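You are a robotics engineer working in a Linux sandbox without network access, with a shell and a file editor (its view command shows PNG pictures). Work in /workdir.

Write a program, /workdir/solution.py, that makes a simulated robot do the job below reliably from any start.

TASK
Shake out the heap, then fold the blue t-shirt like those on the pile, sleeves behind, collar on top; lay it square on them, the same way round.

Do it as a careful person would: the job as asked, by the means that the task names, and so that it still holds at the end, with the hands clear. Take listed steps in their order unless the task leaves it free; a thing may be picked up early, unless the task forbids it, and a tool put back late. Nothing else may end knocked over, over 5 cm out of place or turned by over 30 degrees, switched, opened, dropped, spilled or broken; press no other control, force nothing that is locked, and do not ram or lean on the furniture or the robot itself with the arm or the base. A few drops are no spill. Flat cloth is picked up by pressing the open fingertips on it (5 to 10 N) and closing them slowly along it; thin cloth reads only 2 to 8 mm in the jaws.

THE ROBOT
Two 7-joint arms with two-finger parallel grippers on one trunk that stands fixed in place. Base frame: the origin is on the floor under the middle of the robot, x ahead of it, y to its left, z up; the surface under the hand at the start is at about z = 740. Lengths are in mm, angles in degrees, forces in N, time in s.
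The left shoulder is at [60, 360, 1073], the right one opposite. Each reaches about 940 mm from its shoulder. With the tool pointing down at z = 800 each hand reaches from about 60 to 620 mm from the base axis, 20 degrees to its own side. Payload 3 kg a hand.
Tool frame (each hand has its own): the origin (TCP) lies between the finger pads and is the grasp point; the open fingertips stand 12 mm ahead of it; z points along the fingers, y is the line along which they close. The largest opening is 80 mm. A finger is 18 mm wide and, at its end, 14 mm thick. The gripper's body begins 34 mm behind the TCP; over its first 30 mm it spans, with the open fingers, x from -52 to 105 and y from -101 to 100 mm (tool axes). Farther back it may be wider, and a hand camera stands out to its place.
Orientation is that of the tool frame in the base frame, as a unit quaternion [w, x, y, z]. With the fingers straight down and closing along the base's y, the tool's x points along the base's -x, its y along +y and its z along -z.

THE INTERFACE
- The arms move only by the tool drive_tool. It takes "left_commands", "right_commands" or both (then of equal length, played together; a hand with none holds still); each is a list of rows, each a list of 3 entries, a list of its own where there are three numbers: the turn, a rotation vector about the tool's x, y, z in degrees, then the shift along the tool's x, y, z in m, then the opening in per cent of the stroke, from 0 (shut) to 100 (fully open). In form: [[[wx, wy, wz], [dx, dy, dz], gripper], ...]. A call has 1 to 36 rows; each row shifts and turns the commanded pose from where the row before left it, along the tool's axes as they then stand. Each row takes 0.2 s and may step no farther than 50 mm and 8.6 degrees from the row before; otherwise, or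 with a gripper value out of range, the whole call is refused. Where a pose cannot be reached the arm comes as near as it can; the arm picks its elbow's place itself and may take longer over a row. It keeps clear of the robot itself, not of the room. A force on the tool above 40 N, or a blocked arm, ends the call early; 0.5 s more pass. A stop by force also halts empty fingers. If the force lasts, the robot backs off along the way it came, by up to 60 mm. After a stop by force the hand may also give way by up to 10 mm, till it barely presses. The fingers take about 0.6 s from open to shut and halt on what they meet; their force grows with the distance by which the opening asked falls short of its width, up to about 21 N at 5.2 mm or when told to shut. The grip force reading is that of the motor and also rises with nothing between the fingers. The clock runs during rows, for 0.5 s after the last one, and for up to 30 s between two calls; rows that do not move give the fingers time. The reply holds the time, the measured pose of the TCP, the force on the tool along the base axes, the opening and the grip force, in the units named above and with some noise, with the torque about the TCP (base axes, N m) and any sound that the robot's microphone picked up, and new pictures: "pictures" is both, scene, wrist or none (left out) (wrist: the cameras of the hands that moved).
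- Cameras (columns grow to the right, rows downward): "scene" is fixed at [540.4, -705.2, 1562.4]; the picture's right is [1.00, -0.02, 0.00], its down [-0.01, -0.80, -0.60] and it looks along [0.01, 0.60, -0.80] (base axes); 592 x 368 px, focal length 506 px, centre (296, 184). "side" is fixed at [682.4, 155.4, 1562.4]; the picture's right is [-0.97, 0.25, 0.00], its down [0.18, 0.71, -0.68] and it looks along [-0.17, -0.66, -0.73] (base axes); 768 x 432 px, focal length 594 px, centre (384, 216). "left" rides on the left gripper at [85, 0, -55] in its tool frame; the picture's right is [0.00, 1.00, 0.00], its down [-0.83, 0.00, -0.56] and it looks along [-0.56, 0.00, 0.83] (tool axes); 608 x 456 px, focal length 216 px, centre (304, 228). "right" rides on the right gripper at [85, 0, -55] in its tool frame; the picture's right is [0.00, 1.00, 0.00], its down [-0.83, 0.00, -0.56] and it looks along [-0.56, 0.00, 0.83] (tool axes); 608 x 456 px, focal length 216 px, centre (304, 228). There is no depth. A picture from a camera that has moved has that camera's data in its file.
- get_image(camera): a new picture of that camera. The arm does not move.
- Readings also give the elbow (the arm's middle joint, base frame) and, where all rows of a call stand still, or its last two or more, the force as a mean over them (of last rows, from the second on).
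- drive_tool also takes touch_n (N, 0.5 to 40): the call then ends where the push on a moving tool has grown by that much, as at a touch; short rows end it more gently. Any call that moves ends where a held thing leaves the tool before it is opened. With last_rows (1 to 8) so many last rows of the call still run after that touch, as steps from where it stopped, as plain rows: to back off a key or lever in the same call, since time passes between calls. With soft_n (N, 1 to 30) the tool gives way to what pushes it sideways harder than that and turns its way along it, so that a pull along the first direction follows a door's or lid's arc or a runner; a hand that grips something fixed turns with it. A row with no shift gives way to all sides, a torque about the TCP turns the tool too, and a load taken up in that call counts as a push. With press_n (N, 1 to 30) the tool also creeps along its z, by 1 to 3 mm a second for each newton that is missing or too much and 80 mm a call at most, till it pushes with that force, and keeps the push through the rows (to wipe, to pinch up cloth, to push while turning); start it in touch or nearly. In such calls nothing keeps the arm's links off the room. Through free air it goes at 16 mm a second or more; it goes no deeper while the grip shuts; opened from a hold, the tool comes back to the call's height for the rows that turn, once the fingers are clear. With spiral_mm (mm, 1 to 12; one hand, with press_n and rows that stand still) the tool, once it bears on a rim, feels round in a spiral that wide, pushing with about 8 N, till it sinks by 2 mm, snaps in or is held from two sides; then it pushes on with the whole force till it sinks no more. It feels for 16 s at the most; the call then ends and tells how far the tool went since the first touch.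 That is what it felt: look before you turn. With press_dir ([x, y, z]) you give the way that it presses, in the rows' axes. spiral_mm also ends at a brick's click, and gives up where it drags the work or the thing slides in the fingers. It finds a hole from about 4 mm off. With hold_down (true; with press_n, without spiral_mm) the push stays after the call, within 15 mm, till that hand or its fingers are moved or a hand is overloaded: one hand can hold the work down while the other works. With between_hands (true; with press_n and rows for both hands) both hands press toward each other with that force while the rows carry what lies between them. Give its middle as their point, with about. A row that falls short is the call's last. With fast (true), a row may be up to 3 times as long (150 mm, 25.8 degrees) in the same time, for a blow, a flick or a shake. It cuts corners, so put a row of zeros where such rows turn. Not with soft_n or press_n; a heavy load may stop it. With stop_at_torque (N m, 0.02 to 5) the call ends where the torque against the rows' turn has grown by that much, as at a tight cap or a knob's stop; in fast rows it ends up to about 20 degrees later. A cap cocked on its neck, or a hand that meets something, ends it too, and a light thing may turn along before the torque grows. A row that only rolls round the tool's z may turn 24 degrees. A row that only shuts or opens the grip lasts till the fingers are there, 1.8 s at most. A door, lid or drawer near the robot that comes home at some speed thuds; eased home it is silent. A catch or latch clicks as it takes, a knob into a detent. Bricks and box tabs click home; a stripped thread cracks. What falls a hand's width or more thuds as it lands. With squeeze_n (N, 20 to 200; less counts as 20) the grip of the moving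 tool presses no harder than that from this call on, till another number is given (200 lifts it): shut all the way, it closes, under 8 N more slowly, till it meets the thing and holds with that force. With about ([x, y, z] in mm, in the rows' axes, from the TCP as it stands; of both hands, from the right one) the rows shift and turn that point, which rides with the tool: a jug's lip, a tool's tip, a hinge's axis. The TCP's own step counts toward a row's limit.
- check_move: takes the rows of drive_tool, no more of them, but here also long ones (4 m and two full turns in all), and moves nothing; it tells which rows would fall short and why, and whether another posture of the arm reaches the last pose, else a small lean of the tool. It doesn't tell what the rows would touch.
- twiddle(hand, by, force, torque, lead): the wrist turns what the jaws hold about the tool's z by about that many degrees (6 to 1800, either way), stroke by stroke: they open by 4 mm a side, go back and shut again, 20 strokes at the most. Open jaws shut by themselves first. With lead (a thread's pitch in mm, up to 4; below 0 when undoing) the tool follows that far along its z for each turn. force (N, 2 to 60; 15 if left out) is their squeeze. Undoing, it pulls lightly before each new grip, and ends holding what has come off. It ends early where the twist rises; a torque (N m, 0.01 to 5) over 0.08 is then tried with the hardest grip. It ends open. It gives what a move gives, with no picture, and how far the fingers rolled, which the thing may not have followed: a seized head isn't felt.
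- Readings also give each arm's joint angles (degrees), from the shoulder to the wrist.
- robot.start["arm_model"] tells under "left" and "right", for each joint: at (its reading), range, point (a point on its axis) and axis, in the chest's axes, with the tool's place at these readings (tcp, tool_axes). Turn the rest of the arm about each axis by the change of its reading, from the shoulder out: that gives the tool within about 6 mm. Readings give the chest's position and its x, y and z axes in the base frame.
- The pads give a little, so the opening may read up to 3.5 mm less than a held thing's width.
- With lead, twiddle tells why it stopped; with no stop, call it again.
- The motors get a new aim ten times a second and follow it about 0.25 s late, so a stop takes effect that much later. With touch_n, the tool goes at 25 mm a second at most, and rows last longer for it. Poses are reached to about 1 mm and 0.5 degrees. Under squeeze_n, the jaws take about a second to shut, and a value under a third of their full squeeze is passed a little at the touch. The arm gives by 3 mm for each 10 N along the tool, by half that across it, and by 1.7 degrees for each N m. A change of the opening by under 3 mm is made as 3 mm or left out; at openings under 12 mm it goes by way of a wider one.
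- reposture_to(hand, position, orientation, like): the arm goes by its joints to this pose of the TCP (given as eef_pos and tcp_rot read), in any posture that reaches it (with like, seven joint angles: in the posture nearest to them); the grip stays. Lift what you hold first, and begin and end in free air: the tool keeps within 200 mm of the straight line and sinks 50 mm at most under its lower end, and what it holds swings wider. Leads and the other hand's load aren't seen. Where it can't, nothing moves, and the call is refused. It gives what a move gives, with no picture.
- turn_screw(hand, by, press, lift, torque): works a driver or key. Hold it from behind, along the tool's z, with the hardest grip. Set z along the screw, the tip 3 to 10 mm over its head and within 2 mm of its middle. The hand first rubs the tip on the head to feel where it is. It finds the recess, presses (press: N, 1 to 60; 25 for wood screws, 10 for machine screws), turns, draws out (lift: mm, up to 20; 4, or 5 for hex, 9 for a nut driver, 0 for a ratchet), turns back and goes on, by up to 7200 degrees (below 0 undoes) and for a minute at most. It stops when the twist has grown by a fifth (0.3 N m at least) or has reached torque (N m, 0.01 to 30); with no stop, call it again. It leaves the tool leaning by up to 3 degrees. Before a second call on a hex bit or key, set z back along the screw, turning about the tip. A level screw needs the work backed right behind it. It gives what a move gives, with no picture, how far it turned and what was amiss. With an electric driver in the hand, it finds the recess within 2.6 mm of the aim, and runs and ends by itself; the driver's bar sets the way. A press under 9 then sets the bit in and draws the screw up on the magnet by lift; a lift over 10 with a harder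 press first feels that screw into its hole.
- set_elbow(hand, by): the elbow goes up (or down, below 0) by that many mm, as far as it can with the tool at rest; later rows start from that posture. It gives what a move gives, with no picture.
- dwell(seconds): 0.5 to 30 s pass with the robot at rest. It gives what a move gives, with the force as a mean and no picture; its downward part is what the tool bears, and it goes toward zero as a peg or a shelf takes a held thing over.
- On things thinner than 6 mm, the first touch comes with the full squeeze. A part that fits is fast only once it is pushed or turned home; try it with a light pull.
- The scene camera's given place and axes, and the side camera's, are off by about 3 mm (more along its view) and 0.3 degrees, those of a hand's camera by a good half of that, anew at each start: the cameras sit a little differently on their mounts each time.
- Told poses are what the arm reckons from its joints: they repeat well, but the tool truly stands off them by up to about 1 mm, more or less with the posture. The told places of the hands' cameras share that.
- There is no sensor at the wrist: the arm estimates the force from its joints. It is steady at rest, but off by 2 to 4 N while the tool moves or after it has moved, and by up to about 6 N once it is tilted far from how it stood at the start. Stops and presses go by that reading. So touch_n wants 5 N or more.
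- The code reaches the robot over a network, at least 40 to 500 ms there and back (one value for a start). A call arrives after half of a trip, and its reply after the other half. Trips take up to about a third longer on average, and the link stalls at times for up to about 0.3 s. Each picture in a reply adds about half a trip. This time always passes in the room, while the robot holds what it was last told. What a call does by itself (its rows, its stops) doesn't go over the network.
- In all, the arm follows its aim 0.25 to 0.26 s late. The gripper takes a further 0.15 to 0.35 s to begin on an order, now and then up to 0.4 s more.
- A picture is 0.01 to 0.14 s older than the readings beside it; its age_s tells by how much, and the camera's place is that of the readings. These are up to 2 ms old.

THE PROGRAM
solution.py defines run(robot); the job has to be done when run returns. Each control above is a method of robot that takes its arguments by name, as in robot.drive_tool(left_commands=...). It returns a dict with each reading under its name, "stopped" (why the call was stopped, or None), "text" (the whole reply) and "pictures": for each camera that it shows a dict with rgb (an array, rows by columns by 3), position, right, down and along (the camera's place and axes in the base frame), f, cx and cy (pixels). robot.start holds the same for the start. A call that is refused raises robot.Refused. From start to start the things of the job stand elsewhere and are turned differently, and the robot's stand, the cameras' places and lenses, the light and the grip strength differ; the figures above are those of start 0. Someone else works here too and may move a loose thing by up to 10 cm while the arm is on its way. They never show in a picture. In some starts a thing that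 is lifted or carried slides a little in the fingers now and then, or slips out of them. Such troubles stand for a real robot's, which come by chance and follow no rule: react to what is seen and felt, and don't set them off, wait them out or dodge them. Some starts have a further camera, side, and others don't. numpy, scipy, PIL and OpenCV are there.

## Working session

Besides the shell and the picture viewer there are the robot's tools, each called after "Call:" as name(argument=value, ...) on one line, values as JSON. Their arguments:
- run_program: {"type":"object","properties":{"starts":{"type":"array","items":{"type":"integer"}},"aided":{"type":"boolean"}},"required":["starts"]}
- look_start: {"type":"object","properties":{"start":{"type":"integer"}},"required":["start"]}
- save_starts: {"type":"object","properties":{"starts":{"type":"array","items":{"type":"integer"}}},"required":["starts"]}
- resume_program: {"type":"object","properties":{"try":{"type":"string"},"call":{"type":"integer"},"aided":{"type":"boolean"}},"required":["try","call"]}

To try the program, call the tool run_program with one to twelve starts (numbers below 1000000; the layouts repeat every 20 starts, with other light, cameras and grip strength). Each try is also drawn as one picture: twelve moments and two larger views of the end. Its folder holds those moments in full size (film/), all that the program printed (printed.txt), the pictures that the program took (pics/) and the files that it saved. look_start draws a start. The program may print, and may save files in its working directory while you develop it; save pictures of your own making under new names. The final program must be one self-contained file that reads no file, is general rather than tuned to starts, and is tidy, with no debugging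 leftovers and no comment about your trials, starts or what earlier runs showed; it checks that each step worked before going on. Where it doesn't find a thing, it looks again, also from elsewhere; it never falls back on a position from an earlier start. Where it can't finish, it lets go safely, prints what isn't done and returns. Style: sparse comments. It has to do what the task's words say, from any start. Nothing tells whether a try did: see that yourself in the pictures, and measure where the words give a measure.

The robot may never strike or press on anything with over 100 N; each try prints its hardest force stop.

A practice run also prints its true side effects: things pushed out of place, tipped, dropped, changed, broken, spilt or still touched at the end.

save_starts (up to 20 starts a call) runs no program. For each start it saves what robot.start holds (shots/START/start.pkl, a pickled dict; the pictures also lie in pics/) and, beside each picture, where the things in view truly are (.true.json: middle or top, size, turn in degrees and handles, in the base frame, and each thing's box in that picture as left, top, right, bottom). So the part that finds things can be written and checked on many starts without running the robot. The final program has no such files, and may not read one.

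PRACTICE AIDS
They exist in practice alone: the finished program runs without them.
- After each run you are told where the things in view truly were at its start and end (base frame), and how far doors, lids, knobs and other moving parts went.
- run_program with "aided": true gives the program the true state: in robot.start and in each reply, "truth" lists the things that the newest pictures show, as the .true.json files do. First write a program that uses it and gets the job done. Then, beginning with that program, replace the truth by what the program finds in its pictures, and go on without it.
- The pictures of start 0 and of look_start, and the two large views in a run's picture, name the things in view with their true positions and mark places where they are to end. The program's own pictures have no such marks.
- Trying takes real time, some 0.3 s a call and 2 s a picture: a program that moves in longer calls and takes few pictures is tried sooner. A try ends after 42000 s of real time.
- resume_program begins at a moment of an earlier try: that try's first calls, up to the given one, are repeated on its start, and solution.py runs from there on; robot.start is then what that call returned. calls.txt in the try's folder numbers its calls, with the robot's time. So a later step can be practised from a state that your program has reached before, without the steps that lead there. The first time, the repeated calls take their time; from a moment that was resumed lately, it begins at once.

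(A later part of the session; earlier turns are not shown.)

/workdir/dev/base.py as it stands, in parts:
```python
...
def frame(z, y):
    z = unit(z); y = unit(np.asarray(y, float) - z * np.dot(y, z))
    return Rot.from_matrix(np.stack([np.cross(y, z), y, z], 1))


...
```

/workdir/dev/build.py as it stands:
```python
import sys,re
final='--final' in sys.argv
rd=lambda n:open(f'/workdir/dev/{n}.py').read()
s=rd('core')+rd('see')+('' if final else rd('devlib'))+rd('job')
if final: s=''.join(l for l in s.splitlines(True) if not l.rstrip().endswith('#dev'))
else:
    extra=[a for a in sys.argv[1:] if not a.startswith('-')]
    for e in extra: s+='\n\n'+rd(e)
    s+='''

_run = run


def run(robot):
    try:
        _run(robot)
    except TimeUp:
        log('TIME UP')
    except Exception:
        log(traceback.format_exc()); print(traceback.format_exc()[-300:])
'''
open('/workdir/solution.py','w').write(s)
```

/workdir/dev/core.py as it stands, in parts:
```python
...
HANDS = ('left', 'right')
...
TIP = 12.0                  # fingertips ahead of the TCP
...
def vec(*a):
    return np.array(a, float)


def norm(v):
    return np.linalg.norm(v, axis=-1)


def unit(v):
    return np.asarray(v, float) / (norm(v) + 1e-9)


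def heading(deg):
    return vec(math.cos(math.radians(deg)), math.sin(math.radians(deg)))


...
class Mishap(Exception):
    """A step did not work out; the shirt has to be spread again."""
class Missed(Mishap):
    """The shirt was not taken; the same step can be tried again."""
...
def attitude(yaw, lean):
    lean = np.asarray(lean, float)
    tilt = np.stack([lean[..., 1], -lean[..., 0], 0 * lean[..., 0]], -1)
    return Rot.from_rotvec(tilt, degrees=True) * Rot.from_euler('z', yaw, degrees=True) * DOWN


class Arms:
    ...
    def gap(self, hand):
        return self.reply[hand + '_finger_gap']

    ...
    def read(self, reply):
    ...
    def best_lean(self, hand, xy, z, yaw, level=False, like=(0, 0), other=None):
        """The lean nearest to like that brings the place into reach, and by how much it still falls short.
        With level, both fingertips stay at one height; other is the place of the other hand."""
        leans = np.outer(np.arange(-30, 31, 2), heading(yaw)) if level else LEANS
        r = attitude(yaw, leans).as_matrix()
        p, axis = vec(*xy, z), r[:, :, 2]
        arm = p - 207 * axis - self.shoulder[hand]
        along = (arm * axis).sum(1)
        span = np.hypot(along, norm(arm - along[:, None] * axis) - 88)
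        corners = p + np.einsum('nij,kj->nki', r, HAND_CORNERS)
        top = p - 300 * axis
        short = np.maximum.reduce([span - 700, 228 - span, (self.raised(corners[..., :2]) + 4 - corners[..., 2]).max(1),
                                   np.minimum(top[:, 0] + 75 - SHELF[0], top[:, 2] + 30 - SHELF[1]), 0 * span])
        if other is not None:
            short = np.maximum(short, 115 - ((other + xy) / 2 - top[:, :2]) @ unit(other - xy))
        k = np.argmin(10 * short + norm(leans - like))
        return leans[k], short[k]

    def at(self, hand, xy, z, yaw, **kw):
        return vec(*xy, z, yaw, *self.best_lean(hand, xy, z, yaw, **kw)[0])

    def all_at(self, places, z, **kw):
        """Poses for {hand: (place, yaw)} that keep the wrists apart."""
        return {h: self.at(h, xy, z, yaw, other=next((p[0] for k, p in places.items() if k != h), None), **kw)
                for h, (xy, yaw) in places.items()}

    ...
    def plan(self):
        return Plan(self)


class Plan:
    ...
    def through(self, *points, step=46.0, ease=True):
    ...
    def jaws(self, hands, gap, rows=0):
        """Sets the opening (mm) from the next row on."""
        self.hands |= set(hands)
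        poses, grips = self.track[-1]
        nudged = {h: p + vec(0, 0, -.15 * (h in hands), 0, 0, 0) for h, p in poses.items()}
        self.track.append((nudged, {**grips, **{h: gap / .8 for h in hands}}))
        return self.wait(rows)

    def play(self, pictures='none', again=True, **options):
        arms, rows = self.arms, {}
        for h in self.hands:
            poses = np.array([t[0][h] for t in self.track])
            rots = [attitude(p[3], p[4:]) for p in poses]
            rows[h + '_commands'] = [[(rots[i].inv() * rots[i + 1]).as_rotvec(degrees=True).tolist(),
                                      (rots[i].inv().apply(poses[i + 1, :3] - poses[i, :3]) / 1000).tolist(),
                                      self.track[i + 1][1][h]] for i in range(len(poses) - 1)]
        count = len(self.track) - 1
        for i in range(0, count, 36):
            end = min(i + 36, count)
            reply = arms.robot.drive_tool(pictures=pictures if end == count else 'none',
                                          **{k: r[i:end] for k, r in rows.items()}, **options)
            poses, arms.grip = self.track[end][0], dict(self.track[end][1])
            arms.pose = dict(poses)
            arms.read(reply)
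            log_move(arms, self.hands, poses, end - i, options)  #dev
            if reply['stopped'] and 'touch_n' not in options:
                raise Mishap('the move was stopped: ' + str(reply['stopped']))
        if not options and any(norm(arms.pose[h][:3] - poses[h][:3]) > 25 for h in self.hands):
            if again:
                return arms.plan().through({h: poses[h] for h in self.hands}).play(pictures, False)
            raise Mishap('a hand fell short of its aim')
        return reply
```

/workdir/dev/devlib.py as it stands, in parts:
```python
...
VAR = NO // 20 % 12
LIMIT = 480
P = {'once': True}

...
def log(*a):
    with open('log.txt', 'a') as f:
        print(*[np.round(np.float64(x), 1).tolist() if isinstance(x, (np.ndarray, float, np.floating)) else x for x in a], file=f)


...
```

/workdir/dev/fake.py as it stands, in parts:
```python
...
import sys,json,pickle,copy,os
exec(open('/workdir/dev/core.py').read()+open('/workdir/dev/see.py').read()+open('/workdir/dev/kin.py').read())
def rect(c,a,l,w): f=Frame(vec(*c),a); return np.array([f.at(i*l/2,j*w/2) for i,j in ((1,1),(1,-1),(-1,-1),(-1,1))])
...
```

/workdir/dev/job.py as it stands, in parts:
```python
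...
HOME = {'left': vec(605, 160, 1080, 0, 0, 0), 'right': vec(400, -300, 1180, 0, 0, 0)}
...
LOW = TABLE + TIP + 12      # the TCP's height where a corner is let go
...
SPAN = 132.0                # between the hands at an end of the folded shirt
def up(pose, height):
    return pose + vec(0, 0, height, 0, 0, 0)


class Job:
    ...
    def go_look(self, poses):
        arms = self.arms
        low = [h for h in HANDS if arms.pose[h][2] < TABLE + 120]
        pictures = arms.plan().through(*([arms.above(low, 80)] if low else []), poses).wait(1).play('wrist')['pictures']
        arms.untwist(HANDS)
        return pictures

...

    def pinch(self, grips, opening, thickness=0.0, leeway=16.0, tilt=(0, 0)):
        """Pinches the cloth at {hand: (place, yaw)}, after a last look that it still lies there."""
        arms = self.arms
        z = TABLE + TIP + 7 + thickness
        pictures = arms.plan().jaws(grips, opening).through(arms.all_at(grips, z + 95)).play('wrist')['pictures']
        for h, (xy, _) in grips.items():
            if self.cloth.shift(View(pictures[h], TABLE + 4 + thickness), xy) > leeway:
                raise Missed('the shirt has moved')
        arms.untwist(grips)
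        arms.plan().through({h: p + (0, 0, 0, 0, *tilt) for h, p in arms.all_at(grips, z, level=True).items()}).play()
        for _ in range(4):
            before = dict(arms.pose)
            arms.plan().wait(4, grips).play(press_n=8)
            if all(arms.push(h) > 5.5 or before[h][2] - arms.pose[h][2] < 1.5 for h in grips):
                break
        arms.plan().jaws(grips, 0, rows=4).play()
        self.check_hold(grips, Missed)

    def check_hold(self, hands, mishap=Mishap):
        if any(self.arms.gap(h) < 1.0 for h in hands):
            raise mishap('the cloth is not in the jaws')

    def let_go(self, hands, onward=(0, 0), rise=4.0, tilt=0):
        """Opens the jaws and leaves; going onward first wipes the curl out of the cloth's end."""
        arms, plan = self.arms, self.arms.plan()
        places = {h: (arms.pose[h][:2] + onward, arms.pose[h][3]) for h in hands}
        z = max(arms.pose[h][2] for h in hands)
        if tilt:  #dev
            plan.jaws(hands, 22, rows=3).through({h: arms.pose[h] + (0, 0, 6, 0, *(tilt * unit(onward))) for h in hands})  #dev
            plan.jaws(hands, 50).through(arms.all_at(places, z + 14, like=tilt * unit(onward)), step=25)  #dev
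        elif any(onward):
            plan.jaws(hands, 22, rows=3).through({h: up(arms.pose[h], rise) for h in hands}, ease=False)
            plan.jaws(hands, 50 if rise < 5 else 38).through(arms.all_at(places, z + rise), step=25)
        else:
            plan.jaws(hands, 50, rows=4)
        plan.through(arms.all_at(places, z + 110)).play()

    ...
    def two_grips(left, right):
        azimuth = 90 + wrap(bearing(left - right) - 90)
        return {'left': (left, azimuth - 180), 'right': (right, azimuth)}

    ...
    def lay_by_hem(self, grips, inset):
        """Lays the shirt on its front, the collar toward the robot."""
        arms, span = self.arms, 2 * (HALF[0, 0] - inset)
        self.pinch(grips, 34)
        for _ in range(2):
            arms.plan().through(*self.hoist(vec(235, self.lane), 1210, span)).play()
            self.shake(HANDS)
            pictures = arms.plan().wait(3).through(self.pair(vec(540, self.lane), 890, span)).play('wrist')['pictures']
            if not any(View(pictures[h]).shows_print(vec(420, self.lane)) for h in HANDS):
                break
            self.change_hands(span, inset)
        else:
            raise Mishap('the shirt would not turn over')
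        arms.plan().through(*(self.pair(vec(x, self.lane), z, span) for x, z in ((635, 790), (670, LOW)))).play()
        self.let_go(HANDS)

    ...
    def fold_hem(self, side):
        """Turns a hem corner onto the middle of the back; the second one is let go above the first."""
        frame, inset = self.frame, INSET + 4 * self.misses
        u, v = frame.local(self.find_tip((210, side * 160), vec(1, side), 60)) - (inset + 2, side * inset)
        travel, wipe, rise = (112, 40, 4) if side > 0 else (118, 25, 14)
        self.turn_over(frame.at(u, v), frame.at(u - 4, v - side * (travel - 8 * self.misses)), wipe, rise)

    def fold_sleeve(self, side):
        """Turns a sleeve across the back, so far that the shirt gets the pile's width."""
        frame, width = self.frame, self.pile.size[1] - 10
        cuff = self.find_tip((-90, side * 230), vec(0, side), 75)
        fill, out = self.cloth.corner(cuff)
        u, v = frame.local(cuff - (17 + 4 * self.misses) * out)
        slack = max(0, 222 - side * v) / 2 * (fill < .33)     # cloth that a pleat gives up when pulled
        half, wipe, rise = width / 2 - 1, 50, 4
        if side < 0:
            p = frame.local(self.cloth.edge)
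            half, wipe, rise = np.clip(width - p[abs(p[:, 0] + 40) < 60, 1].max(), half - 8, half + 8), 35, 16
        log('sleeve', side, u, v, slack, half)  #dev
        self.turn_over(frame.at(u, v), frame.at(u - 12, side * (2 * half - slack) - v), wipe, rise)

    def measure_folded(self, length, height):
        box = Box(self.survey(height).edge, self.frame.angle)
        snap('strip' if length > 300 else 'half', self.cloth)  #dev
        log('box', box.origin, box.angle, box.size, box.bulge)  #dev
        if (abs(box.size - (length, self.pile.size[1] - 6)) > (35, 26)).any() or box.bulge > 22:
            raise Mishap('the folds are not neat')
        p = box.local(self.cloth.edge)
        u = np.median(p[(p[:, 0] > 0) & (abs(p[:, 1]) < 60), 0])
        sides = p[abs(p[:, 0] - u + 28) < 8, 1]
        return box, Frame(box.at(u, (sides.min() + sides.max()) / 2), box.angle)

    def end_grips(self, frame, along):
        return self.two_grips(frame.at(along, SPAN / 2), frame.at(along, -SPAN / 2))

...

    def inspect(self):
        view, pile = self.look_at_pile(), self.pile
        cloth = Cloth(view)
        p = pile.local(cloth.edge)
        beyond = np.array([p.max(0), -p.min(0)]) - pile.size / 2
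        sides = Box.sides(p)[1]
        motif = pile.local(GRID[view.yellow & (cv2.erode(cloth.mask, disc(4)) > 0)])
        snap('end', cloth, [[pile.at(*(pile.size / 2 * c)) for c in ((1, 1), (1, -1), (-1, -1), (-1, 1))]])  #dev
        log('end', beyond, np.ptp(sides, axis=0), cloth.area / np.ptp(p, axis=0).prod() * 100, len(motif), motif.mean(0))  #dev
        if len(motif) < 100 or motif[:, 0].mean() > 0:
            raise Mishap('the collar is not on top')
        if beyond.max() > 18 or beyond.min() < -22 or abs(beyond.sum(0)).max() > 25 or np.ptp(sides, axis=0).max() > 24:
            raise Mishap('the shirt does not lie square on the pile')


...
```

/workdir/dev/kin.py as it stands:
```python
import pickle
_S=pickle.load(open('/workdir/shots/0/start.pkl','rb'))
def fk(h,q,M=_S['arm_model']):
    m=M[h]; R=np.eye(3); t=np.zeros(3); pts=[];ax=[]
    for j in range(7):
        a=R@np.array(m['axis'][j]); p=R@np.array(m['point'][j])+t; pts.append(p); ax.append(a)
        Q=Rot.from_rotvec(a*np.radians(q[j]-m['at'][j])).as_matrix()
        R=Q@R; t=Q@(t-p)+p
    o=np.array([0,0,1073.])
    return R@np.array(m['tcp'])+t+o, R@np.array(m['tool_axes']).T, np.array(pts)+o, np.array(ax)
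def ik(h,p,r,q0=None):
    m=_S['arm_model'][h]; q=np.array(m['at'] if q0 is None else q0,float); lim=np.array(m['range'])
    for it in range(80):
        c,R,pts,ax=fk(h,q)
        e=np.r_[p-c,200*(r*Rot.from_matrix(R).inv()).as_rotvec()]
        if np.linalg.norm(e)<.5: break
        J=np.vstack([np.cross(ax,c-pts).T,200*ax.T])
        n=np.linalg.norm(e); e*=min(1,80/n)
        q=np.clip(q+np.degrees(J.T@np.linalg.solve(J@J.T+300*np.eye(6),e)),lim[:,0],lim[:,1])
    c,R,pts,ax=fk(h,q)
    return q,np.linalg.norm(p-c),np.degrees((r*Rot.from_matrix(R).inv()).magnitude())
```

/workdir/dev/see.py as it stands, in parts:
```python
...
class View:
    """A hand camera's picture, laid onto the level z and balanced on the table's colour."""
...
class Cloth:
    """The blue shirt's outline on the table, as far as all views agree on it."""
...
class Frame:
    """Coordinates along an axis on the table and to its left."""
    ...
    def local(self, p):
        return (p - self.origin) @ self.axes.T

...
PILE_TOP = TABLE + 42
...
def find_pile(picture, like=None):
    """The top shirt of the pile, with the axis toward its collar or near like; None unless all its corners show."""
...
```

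View /workdir/view/a.png

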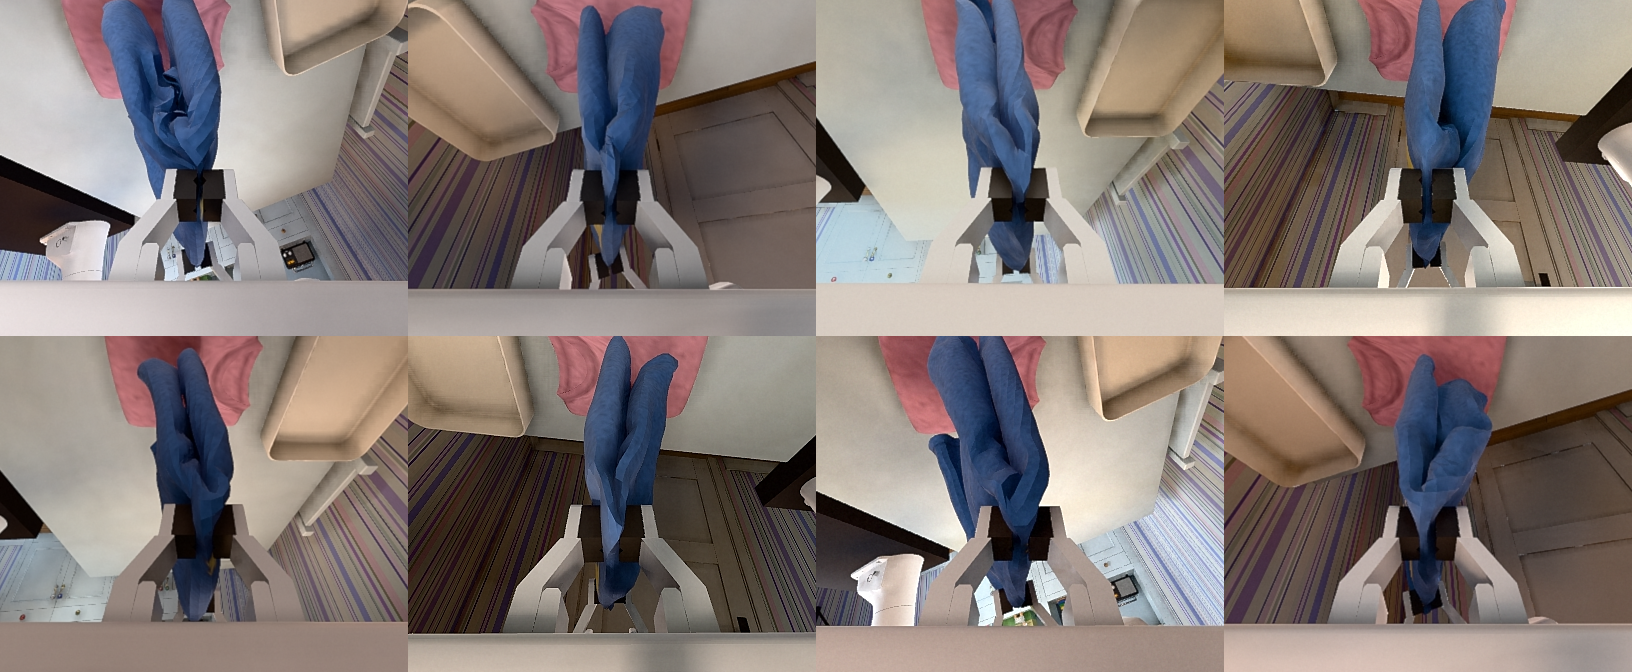

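```bash
cd /workdir && cat > dev/p1.py <<'E'
def run(robot):
    job = Job(robot); arms = job.arms
    job.go_look(HOME)
    def pair(c, z, span, lean, az=90, tilt=0):
        d = heading(az)
        return {h: vec(*(c + s * span / 2 * d), z, az - 180 * (s > 0), *(-s * lean * d + tilt * heading(az - 90))) for h, s in zip(HANDS, (1, -1))}
    arms.plan().through(pair(vec(500, -220), 900, 200, 10)).play()
    def check(points):
        rows = {}
        for h in HANDS:
            ps = [arms.pose[h]] + [p[h] for p in points]
            rs = [attitude(p[3], p[4:]) for p in ps]
            rows[h + '_commands'] = [[(rs[i].inv() * rs[i + 1]).as_rotvec(degrees=True).tolist(), (rs[i].inv().apply(ps[i + 1][:3] - ps[i][:3]) / 1000).tolist(), 50] for i in range(len(ps) - 1)]
        r = robot.check_move(**rows)
        return r['text']
    first = True
    for span in (132, 110, 96):
        for lean in (9, 12, 15, 18):
            out = []
            for y, az in ((-180, 90), (-260, 90), (-260, 98), (-260, 82), (-300, 90)):
                t = check([pair(vec(x, y), z, span, lean, az) for x, z in ((560, 900), (560, 800), (480, 950), (350, 800), (350, 890), (480, 1040))])
                if first: log(t); first = False
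                import re
                out.append(','.join(f'{a}{"M" if "other arm" in b else "R"}' for a, b in re.findall(r'row (\d+): ([^;]*)', t)) or 'ok')
                last = t
            log(span, lean, out)
    log(last)
E
python3 dev/build.py p1
```

```text
(no output)
```

Call:
run_program(starts=[357], aided=true)

```text
start 357: the program ran to its end; ended at 15 s after 62 calls; force stops 0; side effects: none; picture: runs/012_start357/film.png
truly, at the start (base frame, mm): blue t-shirt middle [650.0, -287.0, 775.0], its own corners (two of the hem, then the upper outer ends) [[657.0, -243.0, 741.0], [677.0, -293.0, 742.0], [659.0, -403.0, 741.0], [592.0, -247.0, 741.0]], the middle of its top edge [649.0, -317.0, 796.0], 19% lying open; folded pink t-shirt middle [599.0, 133.0, 771.0], turned -107.0 degrees; folded yellow t-shirt middle [600.0, 132.0, 750.0], turned -108.0 degrees
truly, at the end (base frame, mm): blue t-shirt middle [650.0, -287.0, 775.0], its own corners (two of the hem, then the upper outer ends) [[657.0, -243.0, 741.0], [677.0, -293.0, 742.0], [659.0, -403.0, 741.0], [592.0, -247.0, 741.0]], the middle of its top edge [649.0, -317.0, 796.0], 19% lying open; folded pink t-shirt middle [599.0, 133.0, 771.0], turned -107.0 degrees; folded yellow t-shirt middle [600.0, 132.0, 750.0], turned -108.0 degrees
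```

```bash
cd /workdir && grep -v '#' runs/012_start357/log.txt | cut -c1-400
```

```text
every row is in reach
132 9 ['ok', '4M', '4M', '4M,4M', '4M']
132 12 ['ok', 'ok', 'ok', 'ok', 'ok']
132 15 ['ok', 'ok', 'ok', 'ok', 'ok']
132 18 ['ok', 'ok', 'ok', 'ok', 'ok']
110 9 ['4M', '2M', '1M', '4M,4M', '1M']
110 12 ['4M', '4M', '2M', '4M,4M', '2M']
110 15 ['ok', 'ok', 'ok', 'ok', 'ok']
110 18 ['ok', 'ok', 'ok', 'ok', 'ok']
96 9 ['4M', '2M', 'ok', '4R', '1M']
96 12 ['4M', '2M', '1M', '5M,5R', '2M']
96 15 ['4M', '4M', 'ok', '5M,5R', 'ok']
96 18 ['ok', 'ok', 'ok', 'ok', 'ok']
every row is in reach
```

```bash
cd /workdir && cp dev/job.py dev/job_011.py && python3 - <<'E'
import re
p='dev/core.py'; s=open(p).read()
s=s.replace("""        arm = p - 207 * axis - self.shoulder[hand]
""","""        wrist = p - 207 * axis
        arm = wrist - self.shoulder[hand]
""")
s=s.replace("115 - ((other + xy) / 2 - top[:, :2]) @ unit(other - xy))","108 - ((other + xy) / 2 - wrist[:, :2]) @ unit(other - xy))")
s=s.replace("def play(self, pictures='none', again=True, **options):","def play(self, pictures='none', again=True, mishap=Mishap, **options):")
s=s.replace("""            if reply['stopped'] and 'touch_n' not in options:
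                raise Mishap(""","""            if reply['stopped']:
                raise mishap(""")
open(p,'w').write(s)
p='dev/job.py'; s=open(p).read()
s=s.replace("def pinch(self, grips, opening, thickness=0.0, leeway=16.0, tilt=(0, 0)):","def pinch(self, grips, opening, thickness=0.0, leeway=16.0, tilt=(0, 0), least=1.0):")
s=s.replace("""        arms.plan().jaws(grips, 0, rows=4).play()
        self.check_hold(grips, Missed)

    def check_hold(self, hands, mishap=Mishap):
        if any(self.arms.gap(h) < 1.0 for h in hands):
            raise mishap('the cloth is not in the jaws')
""","""        arms.plan().jaws(grips, 0, rows=4).play(mishap=Missed)
        if any(arms.gap(h) < (1.0 if self.misses else least) for h in grips):
            raise Missed('the jaws caught too little cloth')

    def check_hold(self, hands):
        if any(self.arms.gap(h) < 1.0 for h in hands):
            raise Mishap('the cloth slipped out of the jaws')
""")
s=s.replace("rise=4.0, tilt=0):","rise=4.0):")
s=re.sub(r"        if tilt:  #dev\n.*\n.*\n        elif any","        if any",s)
s=re.sub(r"        if rise > 5 and VAR.*\n","",s)
s=s.replace("""((635, 790), (670, LOW)))).play()
        self.let_go(HANDS)""","""((635, 790), (665, LOW)))).play()
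        self.let_go(HANDS, (32, 0))""")
s=s.replace("travel, wipe, rise = (112, 40, 4) if side > 0 else (118, 25, 14)\n","travel, wipe, rise = (138, 40, 4) if side > 0 else (144, 25, 14)\n        travel += (VAR // 2 % 3 - 1) * 8 + 6 * (VAR % 2) - 3  #dev\n")
s=s.replace("self.pile.size[1] - 10\n","self.pile.size[1] - 6\n")
s=s.replace("(length, self.pile.size[1] - 6)) > (35, 26)","(length, self.pile.size[1] - 12)) > (35, 26)")
a=s.index("    def end_grips"); b=s.index("    def inspect")
s=s[:a]+'''    def end_grips(self, frame, along, span=SPAN):
        if not span: return {'right': (frame.at(along, 0), frame.angle + 90)}  #dev
        return self.two_grips(frame.at(along, span / 2), frame.at(along, -span / 2))

    def carry(self, frame, way, pictures='none', step=32, span=SPAN):
        """Moves the pair of hands through (along, height of the TCP) in the frame."""
        poses = (self.arms.all_at(self.end_grips(frame, u, span), z) for u, z in way)
        reply = self.arms.plan().through(*poses, step=step).play(pictures)
        self.check_hold(self.end_grips(frame, 0, span))
        return reply

    def fold_half(self):
        """Lays the hem on the shoulders."""
        strip, hem = self.measure_folded(430, 8)
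        inset = 18 + 6 * self.misses
        span = 0 if VAR % 2 else 106
        hands = self.end_grips(hem, -inset, span)
        self.pinch(hands, 42, thickness=4 if span else 8, leeway=25, tilt=(0 if span else -7) * strip.axes[0], least=2.5)
        pictures = self.carry(hem, [(-inset - back, LOW + z) for back, z in ((10, 70), (25, 140), (50, 200))], 'wrist', span=span)['pictures']
        p = strip.local(Cloth(*(View(pictures[h]) for h in hands)).edge)
        neck = p[:, 0].min()
        sides = p[abs(p[:, 0] - neck - 60) < 10, 1]
        log('neck', neck, (sides.min() + sides.max()) / 2, -strip.size[0] / 2)  #dev
        goal = Frame(strip.at(neck + 46 + inset, (sides.min() + sides.max()) / 2), strip.angle)
        self.carry(goal, [(u, LOW + z) for u, z in ((175, 182), (100, 135), (38, 72), (0, 14))], span=span)
        self.let_go(hands, -35 * strip.axes[0])

    def stack(self):
        """Takes the folded shirt by its fold and lays it on the pile, its underside up."""
        pack, fold = self.measure_folded(228, 14)
        pile = self.pile = find_pile(self.pictures['left']) or self.pile
        inset = 14 + 5 * self.misses
        hang, top, goal = pack.size[0] - inset, PILE_TOP + TIP, inset + 8 - pack.size[0] / 2
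        tilt = 5 + 4 * (VAR // 6)  #dev
        self.pinch(self.end_grips(fold, -inset), 42, thickness=8, leeway=25, tilt=-tilt * pack.axes[0], least=4.5)
        self.carry(fold, [(-inset - back, LOW + z) for back, z in ((10, 70), (45, 160), (70, hang + 80))])
        seen = find_pile(self.carry(pile, [(0, top + hang + 45)], 'wrist')['pictures']['left'], pile)
        log('pile again', seen and pile.local(seen.origin), seen and seen.angle - pile.angle, seen and seen.size)  #dev
        if seen and (norm(seen.origin - pile.origin) > 12 or abs(seen.angle - pile.angle) > 6):
            pile = self.pile = seen
        self.carry(pile, [(goal + hang + 20, top + hang + 25)])
        self.carry(pile, [(goal + u, top + z) for u, z in ((hang + 10, hang - 5), (hang - 38, hang - 35), (90, 100), (30, 42), (0, 18))], step=25)
        self.let_go(HANDS)

'''+s[b:]
open(p,'w').write(s)
p='dev/devlib.py'; s=open(p).read()
s=s.replace("LIMIT = 480\nP = {'once': True}","LIMIT = 470\nP = {}")
open(p,'w').write(s)
E
python3 dev/build.py && NO=20 timeout 250 python3 dev/fake.py 16 2>&1 | tail -5;  NO=0 timeout 250 python3 dev/fake.py 16 2>&1 | tail -5; sed -n 1,60p dev/fake.py | head -70
```

```text
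time 999.7000000000014 state 33
time 999.7000000000014 state 33
"""A stand-in robot with no physics: renders scripted shirt outlines; catches crashes, refused rows and poses out of reach."""
import sys,json,pickle,copy,os
exec(open('/workdir/dev/core.py').read()+open('/workdir/dev/see.py').read()+open('/workdir/dev/kin.py').read())
def rect(c,a,l,w): f=Frame(vec(*c),a); return np.array([f.at(i*l/2,j*w/2) for i,j in ((1,1),(1,-1),(-1,-1),(-1,1))])
def shirt(c,a,cut=999): p=SHAPE.copy(); p[:,1]=np.minimum(p[:,1],cut); return turned(p,np.radians(a-90))+c
class Fake:
    class Refused(Exception): pass
    def __init__(s,i):
        s.start=pickle.load(open(f'/workdir/shots/{i}/start.pkl','rb')); s.st=copy.deepcopy(s.start); s.q={h:s.start[h+'_joint angles'] for h in HANDS}
        t=[x for x in json.load(open(f'/workdir/shots/{i}/pics/000_left.true.json'))['things'] if 'pink' in x['name']][0]
        s.pile=(t['centre'][:2],t['yaw']+90); s.n=0; s.grip={h:100 for h in HANDS}; s.clock=0
    def scene(s):
        import __main__
        y=J and J[0].lane or -230
        flat=shirt((490,y),180)
        st=[(rect((650,-250),30,180,160),0),(np.array([(450,-690),(520,-400),(450,-215),(380,-400)]),0),(shirt((590,y-65),0,100),0),(flat,1),
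            (rect((450,y+120-86),80,200,320),0),(flat,0),(flat,0),(flat,0),(flat,0),(rect((490,y),0,420,180),0),(rect((470,y),0,220,190),0),(rect(*s.pile,220,190),2)]
        if s.n==2 and s.grip['left']==0: s.n=3
        if s.n==4 and s.grip['left']==0: return st[5]
        return st[min(s.n,len(st)-1)]
    def picture(s,h):
        p=np.array(s.st[h+'_eef_pos']); q=s.st[h+'_tcp_rot']; r=Rot.from_quat(q[1:]+q[:1])
        c=dict(position=p+r.apply([85,0,-55]),right=r.apply([0,1,0]),down=r.apply([-.829,0,-.559]),along=r.apply([-.559,0,.829]),f=216,cx=304,cy=228)
        u,v=np.meshgrid(np.arange(608)+.5,np.arange(456)+.5)
        d=c['along']+((u-304)/216)[...,None]*c['right']+((v-228)/216)[...,None]*c['down']
        im=np.full((456,608,3),190,'u1')
        def draw(poly,z,col):
            g=c['position']+d*((z-c['position'][2])/np.minimum(d[...,2],-.01))[...,None]
            m=cv2.fillPoly(np.zeros(MAP_SIZE,'u1'),[to_px(poly).round().astype('i4')],1)
            im[sample(m,np.clip(to_px(g[...,:2]),-5,2000))>0]=col
        draw(rect(*s.pile,215,175),778,(220,120,130)); draw(rect(Frame(vec(*s.pile[0]),s.pile[1]).at(70,0),s.pile[1],14,110),778,(170,90,100))
        poly,motif=s.scene(); draw(poly,744 if s.n<11 else 792,(60,90,150))
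        if motif: draw(rect(poly.mean(0)-(50*(motif-1),0),0,40,40),744,(240,190,60))
        c['rgb']=im; return c
    def reposture_to(s,**k): return copy.deepcopy(s.st)
    def dwell(s,seconds): return copy.deepcopy(s.st)
    def drive_tool(s,pictures='none',fast=False,**kw):
        opened=False
        for h in HANDS:
            rows=kw.get(h+'_commands')
            if not rows: continue
            assert len(rows)<=36; json.dumps(rows)
            p=np.array(s.st[h+'_eef_pos']); q=s.st[h+'_tcp_rot']; r=Rot.from_quat(q[1:]+q[:1]); bad=[]
            for w,d,g in rows:
                k=3 if fast else 1
                assert np.linalg.norm(d)<=.05*k and np.linalg.norm(w)<=8.6*k and 0<=g<=100,(w,d,g)
                p=p+r.apply(d)*1000; r=r*Rot.from_rotvec(w,degrees=True)
                s.q[h],e,a=ik(h,p,r,s.q[h])
                if e>3 or a>2: s.q[h],e,a=ik(h,p,r)
                if e>3 or a>2: bad.append((round(e),round(a),p.round().tolist(),s.q[h].round().tolist()))
                if g>0 and s.grip[h]==0: opened=True
                s.grip[h]=g
            if bad: print('   UNREACHED',s.n,h,len(bad),max(bad))
            x=r.as_quat().tolist(); s.st[h+'_eef_pos']=p.tolist(); s.st[h+'_tcp_rot']=x[3:]+x[:3]; s.st[h+'_finger_gap']=max(4,g*.8)
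        if opened or s.n==0 and s.st['right_eef_pos'][1]<-650: s.n+=1
        s.clock+=len(rows or kw['left_commands'])*.2+.7; s.st['time']=s.clock
        s.st['pictures']={h:s.picture(h) for h in HANDS if h+'_commands' in kw} if pictures!='none' else {}
        return copy.deepcopy(s.st)
J=[]
if __name__=='__main__':
```

```bash
cd /workdir && sed -i 's/=max(4,g\*.8)/=max(6,g*.8)/' dev/fake.py && NO=20 timeout 250 python3 dev/fake.py 16 2>&1 | tail -5;  NO=0 timeout 250 python3 dev/fake.py 16 2>&1 | tail -5; python3 -c "
import random
random.seed(3)
L=[1,2,3,4,5,6,8,9,11,13,15,17]; random.shuffle(L)
print([480+20*v+l for v,l in enumerate(L)])"
```

```text
time 236.49999999999983 state 11
time 236.49999999999983 state 11
[482, 509, 535, 541, 568, 597, 605, 626, 643, 671, 693, 704]
```

Call:
run_program(starts=[482,509,535,541,568,597,605,626,643,671,693,704], aided=true)

```text
start 482: the program ran to its end; ended at 470 s after 153 calls; force stops 2, the hardest at 56 N; side effects: night tee is still touched; picture: runs/013_start482/film.png
truly, at the start (base frame, mm): blue t-shirt middle [647.0, -309.0, 772.0], its own corners (two of the hem, then the upper outer ends) [[726.0, -305.0, 741.0], [654.0, -314.0, 741.0], [598.0, -211.0, 741.0], [702.0, -386.0, 741.0]], the middle of its top edge [563.0, -287.0, 745.0], 21% lying open; folded pink t-shirt middle [588.0, 101.0, 771.0], turned -83.0 degrees; folded yellow t-shirt middle [592.0, 107.0, 750.0], turned -84.0 degrees; washing basket middle [883.0, 106.0, 770.0], turned -88.0 degrees
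truly, at the end (base frame, mm): blue t-shirt middle [422.0, -431.0, 752.0], its own corners (two of the hem, then the upper outer ends) [[505.0, -421.0, 742.0], [362.0, -263.0, 742.0], [422.0, -229.0, 740.0], [450.0, -707.0, 762.0]], the middle of its top edge [430.0, -457.0, 755.0], 43% lying open; folded pink t-shirt middle [590.0, 102.0, 771.0], turned -82.0 degrees; folded yellow t-shirt middle [594.0, 108.0, 750.0], turned -83.0 degrees

start 509: the program ran to its end; ended at 474 s after 147 calls; force stops 0; side effects: none; picture: runs/013_start509/film.png
truly, at the start (base frame, mm): blue t-shirt middle [653.0, -291.0, 772.0], its own corners (two of the hem, then the upper outer ends) [[574.0, -295.0, 741.0], [646.0, -286.0, 741.0], [702.0, -389.0, 741.0], [598.0, -214.0, 741.0]], the middle of its top edge [737.0, -313.0, 745.0], 20% lying open; folded pink t-shirt middle [617.0, 133.0, 771.0], turned -79.0 degrees; folded yellow t-shirt middle [620.0, 140.0, 750.0], turned -80.0 degrees
truly, at the end (base frame, mm): blue t-shirt middle [582.0, -245.0, 752.0], its own corners (two of the hem, then the upper outer ends) [[604.0, -96.0, 743.0], [454.0, -221.0, 742.0], [647.0, -511.0, 746.0], [652.0, -44.0, 760.0]], the middle of its top edge [551.0, -277.0, 742.0], 46% lying open; folded pink t-shirt middle [618.0, 133.0, 771.0], turned -79.0 degrees; folded yellow t-shirt middle [621.0, 140.0, 750.0], turned -80.0 degrees; washing basket middle [892.0, 116.0, 770.0], turned -91.0 degrees

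start 535: the program ran to its end; ended at 473 s after 161 calls; force stops 1, the hardest at 55 N; side effects: none; picture: runs/013_start535/film.png
truly, at the start (base frame, mm): blue t-shirt middle [650.0, -263.0, 775.0], its own corners (two of the hem, then the upper outer ends) [[643.0, -307.0, 741.0], [623.0, -257.0, 742.0], [640.0, -147.0, 741.0], [708.0, -303.0, 741.0]], the middle of its top edge [651.0, -233.0, 796.0], 18% lying open; folded pink t-shirt middle [624.0, 167.0, 771.0], turned -112.0 degrees; folded yellow t-shirt middle [624.0, 169.0, 750.0], turned -113.0 degrees
truly, at the end (base frame, mm): blue t-shirt middle [484.0, -204.0, 746.0], its own corners (two of the hem, then the upper outer ends) [[686.0, -207.0, 764.0], [695.0, -334.0, 765.0], [414.0, -414.0, 747.0], [409.0, 5.0, 745.0]], the middle of its top edge [279.0, -199.0, 743.0], 80% lying open; folded pink t-shirt middle [624.0, 169.0, 771.0], turned -113.0 degrees; folded yellow t-shirt middle [625.0, 172.0, 750.0], turned -114.0 degrees; washing basket middle [904.0, 167.0, 770.0], turned -88.0 degrees

start 541: the program ran to its end; ended at 337 s after 106 calls; force stops 0; side effects: none; picture: runs/013_start541/film.png
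truly, at the start (base frame, mm): blue t-shirt middle [653.0, -291.0, 772.0], its own corners (two of the hem, then the upper outer ends) [[574.0, -295.0, 741.0], [646.0, -286.0, 741.0], [702.0, -389.0, 741.0], [598.0, -214.0, 741.0]], the middle of its top edge [737.0, -313.0, 745.0], 20% lying open; folded pink t-shirt middle [616.0, 90.0, 771.0], turned -88.0 degrees; folded yellow t-shirt middle [620.0, 92.0, 750.0], turned -89.0 degrees
truly, at the end (base frame, mm): blue t-shirt middle [595.0, 92.0, 798.0], its own corners (two of the hem, then the upper outer ends) [[654.0, 125.0, 787.0], [665.0, 66.0, 785.0], [617.0, 38.0, 798.0], [626.0, 59.0, 819.0]], the middle of its top edge [714.0, 126.0, 783.0], 27% lying open; folded pink t-shirt middle [616.0, 90.0, 771.0], turned -88.0 degrees; folded yellow t-shirt middle [620.0, 92.0, 750.0], turned -89.0 degrees; washing basket middle [894.0, 105.0, 770.0], turned -92.0 degrees

start 568: the program ran to its end; ended at 473 s after 134 calls; force stops 0; side effects: none; picture: runs/013_start568/film.png
truly, at the start (base frame, mm): blue t-shirt middle [650.0, -313.0, 775.0], its own corners (two of the hem, then the upper outer ends) [[643.0, -357.0, 741.0], [623.0, -307.0, 742.0], [640.0, -197.0, 741.0], [708.0, -353.0, 741.0]], the middle of its top edge [651.0, -283.0, 796.0], 18% lying open; folded pink t-shirt middle [628.0, 79.0, 771.0], turned -82.0 degrees; folded yellow t-shirt middle [632.0, 85.0, 750.0], turned -83.0 degrees
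truly, at the end (base frame, mm): blue t-shirt middle [482.0, -240.0, 746.0], its own corners (two of the hem, then the upper outer ends) [[686.0, -95.0, 747.0], [698.0, -389.0, 751.0], [419.0, -407.0, 741.0], [387.0, -51.0, 748.0]], the middle of its top edge [280.0, -240.0, 742.0], 85% lying open; folded pink t-shirt middle [655.0, 79.0, 771.0], turned -86.0 degrees; folded yellow t-shirt middle [641.0, 86.0, 750.0], turned -84.0 degrees; washing basket middle [891.0, 92.0, 770.0], turned -90.0 degrees

start 597: the program ran to its end; ended at 323 s after 90 calls; force stops 0; side effects: none; picture: runs/013_start597/film.png
truly, at the start (base frame, mm): blue t-shirt middle [650.0, -287.0, 775.0], its own corners (two of the hem, then the upper outer ends) [[657.0, -243.0, 741.0], [677.0, -293.0, 742.0], [659.0, -403.0, 741.0], [592.0, -247.0, 741.0]], the middle of its top edge [649.0, -317.0, 796.0], 19% lying open; folded pink t-shirt middle [599.0, 133.0, 771.0], turned -107.0 degrees; folded yellow t-shirt middle [600.0, 132.0, 750.0], turned -108.0 degrees; washing basket middle [898.0, 112.0, 770.0], turned -87.0 degrees
truly, at the end (base frame, mm): blue t-shirt middle [578.0, 162.0, 798.0], its own corners (two of the hem, then the upper outer ends) [[632.0, 126.0, 788.0], [635.0, 106.0, 787.0], [576.0, 163.0, 802.0], [582.0, 116.0, 801.0]], the middle of its top edge [700.0, 117.0, 783.0], 26% lying open; folded pink t-shirt middle [599.0, 133.0, 771.0], turned -107.0 degrees; folded yellow t-shirt middle [600.0, 132.0, 750.0], turned -108.0 degrees; washing basket middle [898.0, 112.0, 770.0], turned -87.0 degrees

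start 605: the program ran to its end; ended at 470 s after 147 calls; force stops 1, the hardest at 59 N; side effects: night tee is still touched; picture: runs/013_start605/film.png
truly, at the start (base frame, mm): blue t-shirt middle [653.0, -291.0, 772.0], its own corners (two of the hem, then the upper outer ends) [[574.0, -295.0, 741.0], [646.0, -286.0, 741.0], [702.0, -389.0, 741.0], [598.0, -214.0, 741.0]], the middle of its top edge [737.0, -313.0, 745.0], 20% lying open; folded pink t-shirt middle [601.0, 90.0, 771.0], turned -81.0 degrees; folded yellow t-shirt middle [604.0, 97.0, 750.0], turned -82.0 degrees; washing basket middle [897.0, 90.0, 770.0], turned -85.0 degrees
truly, at the end (base frame, mm): blue t-shirt middle [478.0, -225.0, 745.0], its own corners (two of the hem, then the upper outer ends) [[700.0, -65.0, 747.0], [693.0, -365.0, 767.0], [366.0, -394.0, 741.0], [369.0, -32.0, 747.0]], the middle of its top edge [276.0, -226.0, 744.0], 92% lying open; folded pink t-shirt middle [625.0, 97.0, 771.0], turned -80.0 degrees; folded yellow t-shirt middle [629.0, 102.0, 750.0], turned -79.0 degrees; washing basket middle [897.0, 90.0, 770.0], turned -85.0 degrees

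start 626: the program ran to its end; ended at 272 s after 93 calls; force stops 0; side effects: none; picture: runs/013_start626/film.png
truly, at the start (base frame, mm): blue t-shirt middle [650.0, -287.0, 775.0], its own corners (two of the hem, then the upper outer ends) [[657.0, -243.0, 741.0], [677.0, -293.0, 742.0], [659.0, -403.0, 741.0], [592.0, -247.0, 741.0]], the middle of its top edge [649.0, -317.0, 796.0], 19% lying open; folded pink t-shirt middle [598.0, 113.0, 771.0], turned -100.0 degrees; folded yellow t-shirt middle [599.0, 107.0, 750.0], turned -101.0 degrees
truly, at the end (base frame, mm): blue t-shirt middle [576.0, 124.0, 800.0], its own corners (two of the hem, then the upper outer ends) [[617.0, 133.0, 787.0], [621.0, 68.0, 783.0], [631.0, 135.0, 783.0], [610.0, 76.0, 811.0]], the middle of its top edge [708.0, 97.0, 783.0], 28% lying open; folded pink t-shirt middle [598.0, 113.0, 771.0], turned -100.0 degrees; folded yellow t-shirt middle [599.0, 107.0, 750.0], turned -101.0 degrees; washing basket middle [889.0, 110.0, 770.0], turned -83.0 degrees

start 643: the program ran to its end; ended at 275 s after 93 calls; force stops 0; side effects: none; picture: runs/013_start643/film.png
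truly, at the start (base frame, mm): blue t-shirt middle [647.0, -259.0, 772.0], its own corners (two of the hem, then the upper outer ends) [[726.0, -255.0, 741.0], [654.0, -264.0, 741.0], [598.0, -161.0, 741.0], [702.0, -336.0, 741.0]], the middle of its top edge [563.0, -237.0, 745.0], 21% lying open; folded pink t-shirt middle [589.0, 163.0, 771.0], turned -88.0 degrees; folded yellow t-shirt middle [592.0, 164.0, 750.0], turned -89.0 degrees
truly, at the end (base frame, mm): blue t-shirt middle [558.0, 153.0, 798.0], its own corners (two of the hem, then the upper outer ends) [[644.0, 174.0, 785.0], [638.0, 114.0, 786.0], [555.0, 160.0, 805.0], [564.0, 120.0, 812.0]], the middle of its top edge [679.0, 174.0, 783.0], 25% lying open; folded pink t-shirt middle [589.0, 163.0, 771.0], turned -88.0 degrees; folded yellow t-shirt middle [592.0, 164.0, 750.0], turned -89.0 degrees

start 671: the program ran to its end; ended at 472 s after 160 calls; force stops 0; side effects: night tee is still touched; picture: runs/013_start671/film.png
truly, at the start (base frame, mm): blue t-shirt middle [653.0, -291.0, 772.0], its own corners (two of the hem, then the upper outer ends) [[574.0, -295.0, 741.0], [646.0, -286.0, 741.0], [702.0, -389.0, 741.0], [598.0, -214.0, 741.0]], the middle of its top edge [737.0, -313.0, 745.0], 20% lying open; folded pink t-shirt middle [599.0, 76.0, 771.0], turned -78.0 degrees; folded yellow t-shirt middle [602.0, 83.0, 750.0], turned -79.0 degrees
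truly, at the end (base frame, mm): blue t-shirt middle [307.0, -356.0, 1007.0], its own corners (two of the hem, then the upper outer ends) [[294.0, -90.0, 1122.0], [277.0, -320.0, 922.0], [297.0, -606.0, 1116.0], [323.0, -241.0, 806.0]], the middle of its top edge [322.0, -484.0, 901.0], 17% lying open

start 693: the program ran to its end; ended at 473 s after 149 calls; force stops 1, the hardest at 50 N; side effects: night tee is still touched; picture: runs/013_start693/film.png
truly, at the start (base frame, mm): blue t-shirt middle [647.0, -309.0, 772.0], its own corners (two of the hem, then the upper outer ends) [[726.0, -305.0, 741.0], [654.0, -314.0, 741.0], [598.0, -211.0, 741.0], [702.0, -386.0, 741.0]], the middle of its top edge [563.0, -287.0, 745.0], 21% lying open; folded pink t-shirt middle [624.0, 120.0, 771.0], turned -114.0 degrees; folded yellow t-shirt middle [624.0, 124.0, 750.0], turned -115.0 degrees
truly, at the end (base frame, mm): blue t-shirt middle [228.0, -222.0, 1001.0], its own corners (two of the hem, then the upper outer ends) [[236.0, -55.0, 1193.0], [244.0, -375.0, 1187.0], [221.0, -400.0, 871.0], [191.0, -37.0, 869.0]], the middle of its top edge [215.0, -225.0, 807.0], 12% lying open

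start 704: the program ran to its end; ended at 390 s after 128 calls; force stops 0; side effects: none; picture: runs/013_start704/film.png
truly, at the start (base frame, mm): blue t-shirt middle [650.0, -313.0, 775.0], its own corners (two of the hem, then the upper outer ends) [[643.0, -357.0, 741.0], [623.0, -307.0, 742.0], [640.0, -197.0, 741.0], [708.0, -353.0, 741.0]], the middle of its top edge [651.0, -283.0, 796.0], 18% lying open; folded pink t-shirt middle [597.0, 127.0, 771.0], turned -85.0 degrees; folded yellow t-shirt middle [601.0, 131.0, 750.0], turned -86.0 degrees
truly, at the end (base frame, mm): blue t-shirt middle [574.0, 147.0, 799.0], its own corners (two of the hem, then the upper outer ends) [[634.0, 127.0, 783.0], [655.0, 121.0, 784.0], [568.0, 174.0, 790.0], [588.0, 127.0, 810.0]], the middle of its top edge [696.0, 142.0, 783.0], 24% lying open; folded pink t-shirt middle [597.0, 127.0, 771.0], turned -85.0 degrees; folded yellow t-shirt middle [601.0, 131.0, 750.0], turned -86.0 degrees; washing basket middle [879.0, 92.0, 770.0], turned -87.0 degrees
```

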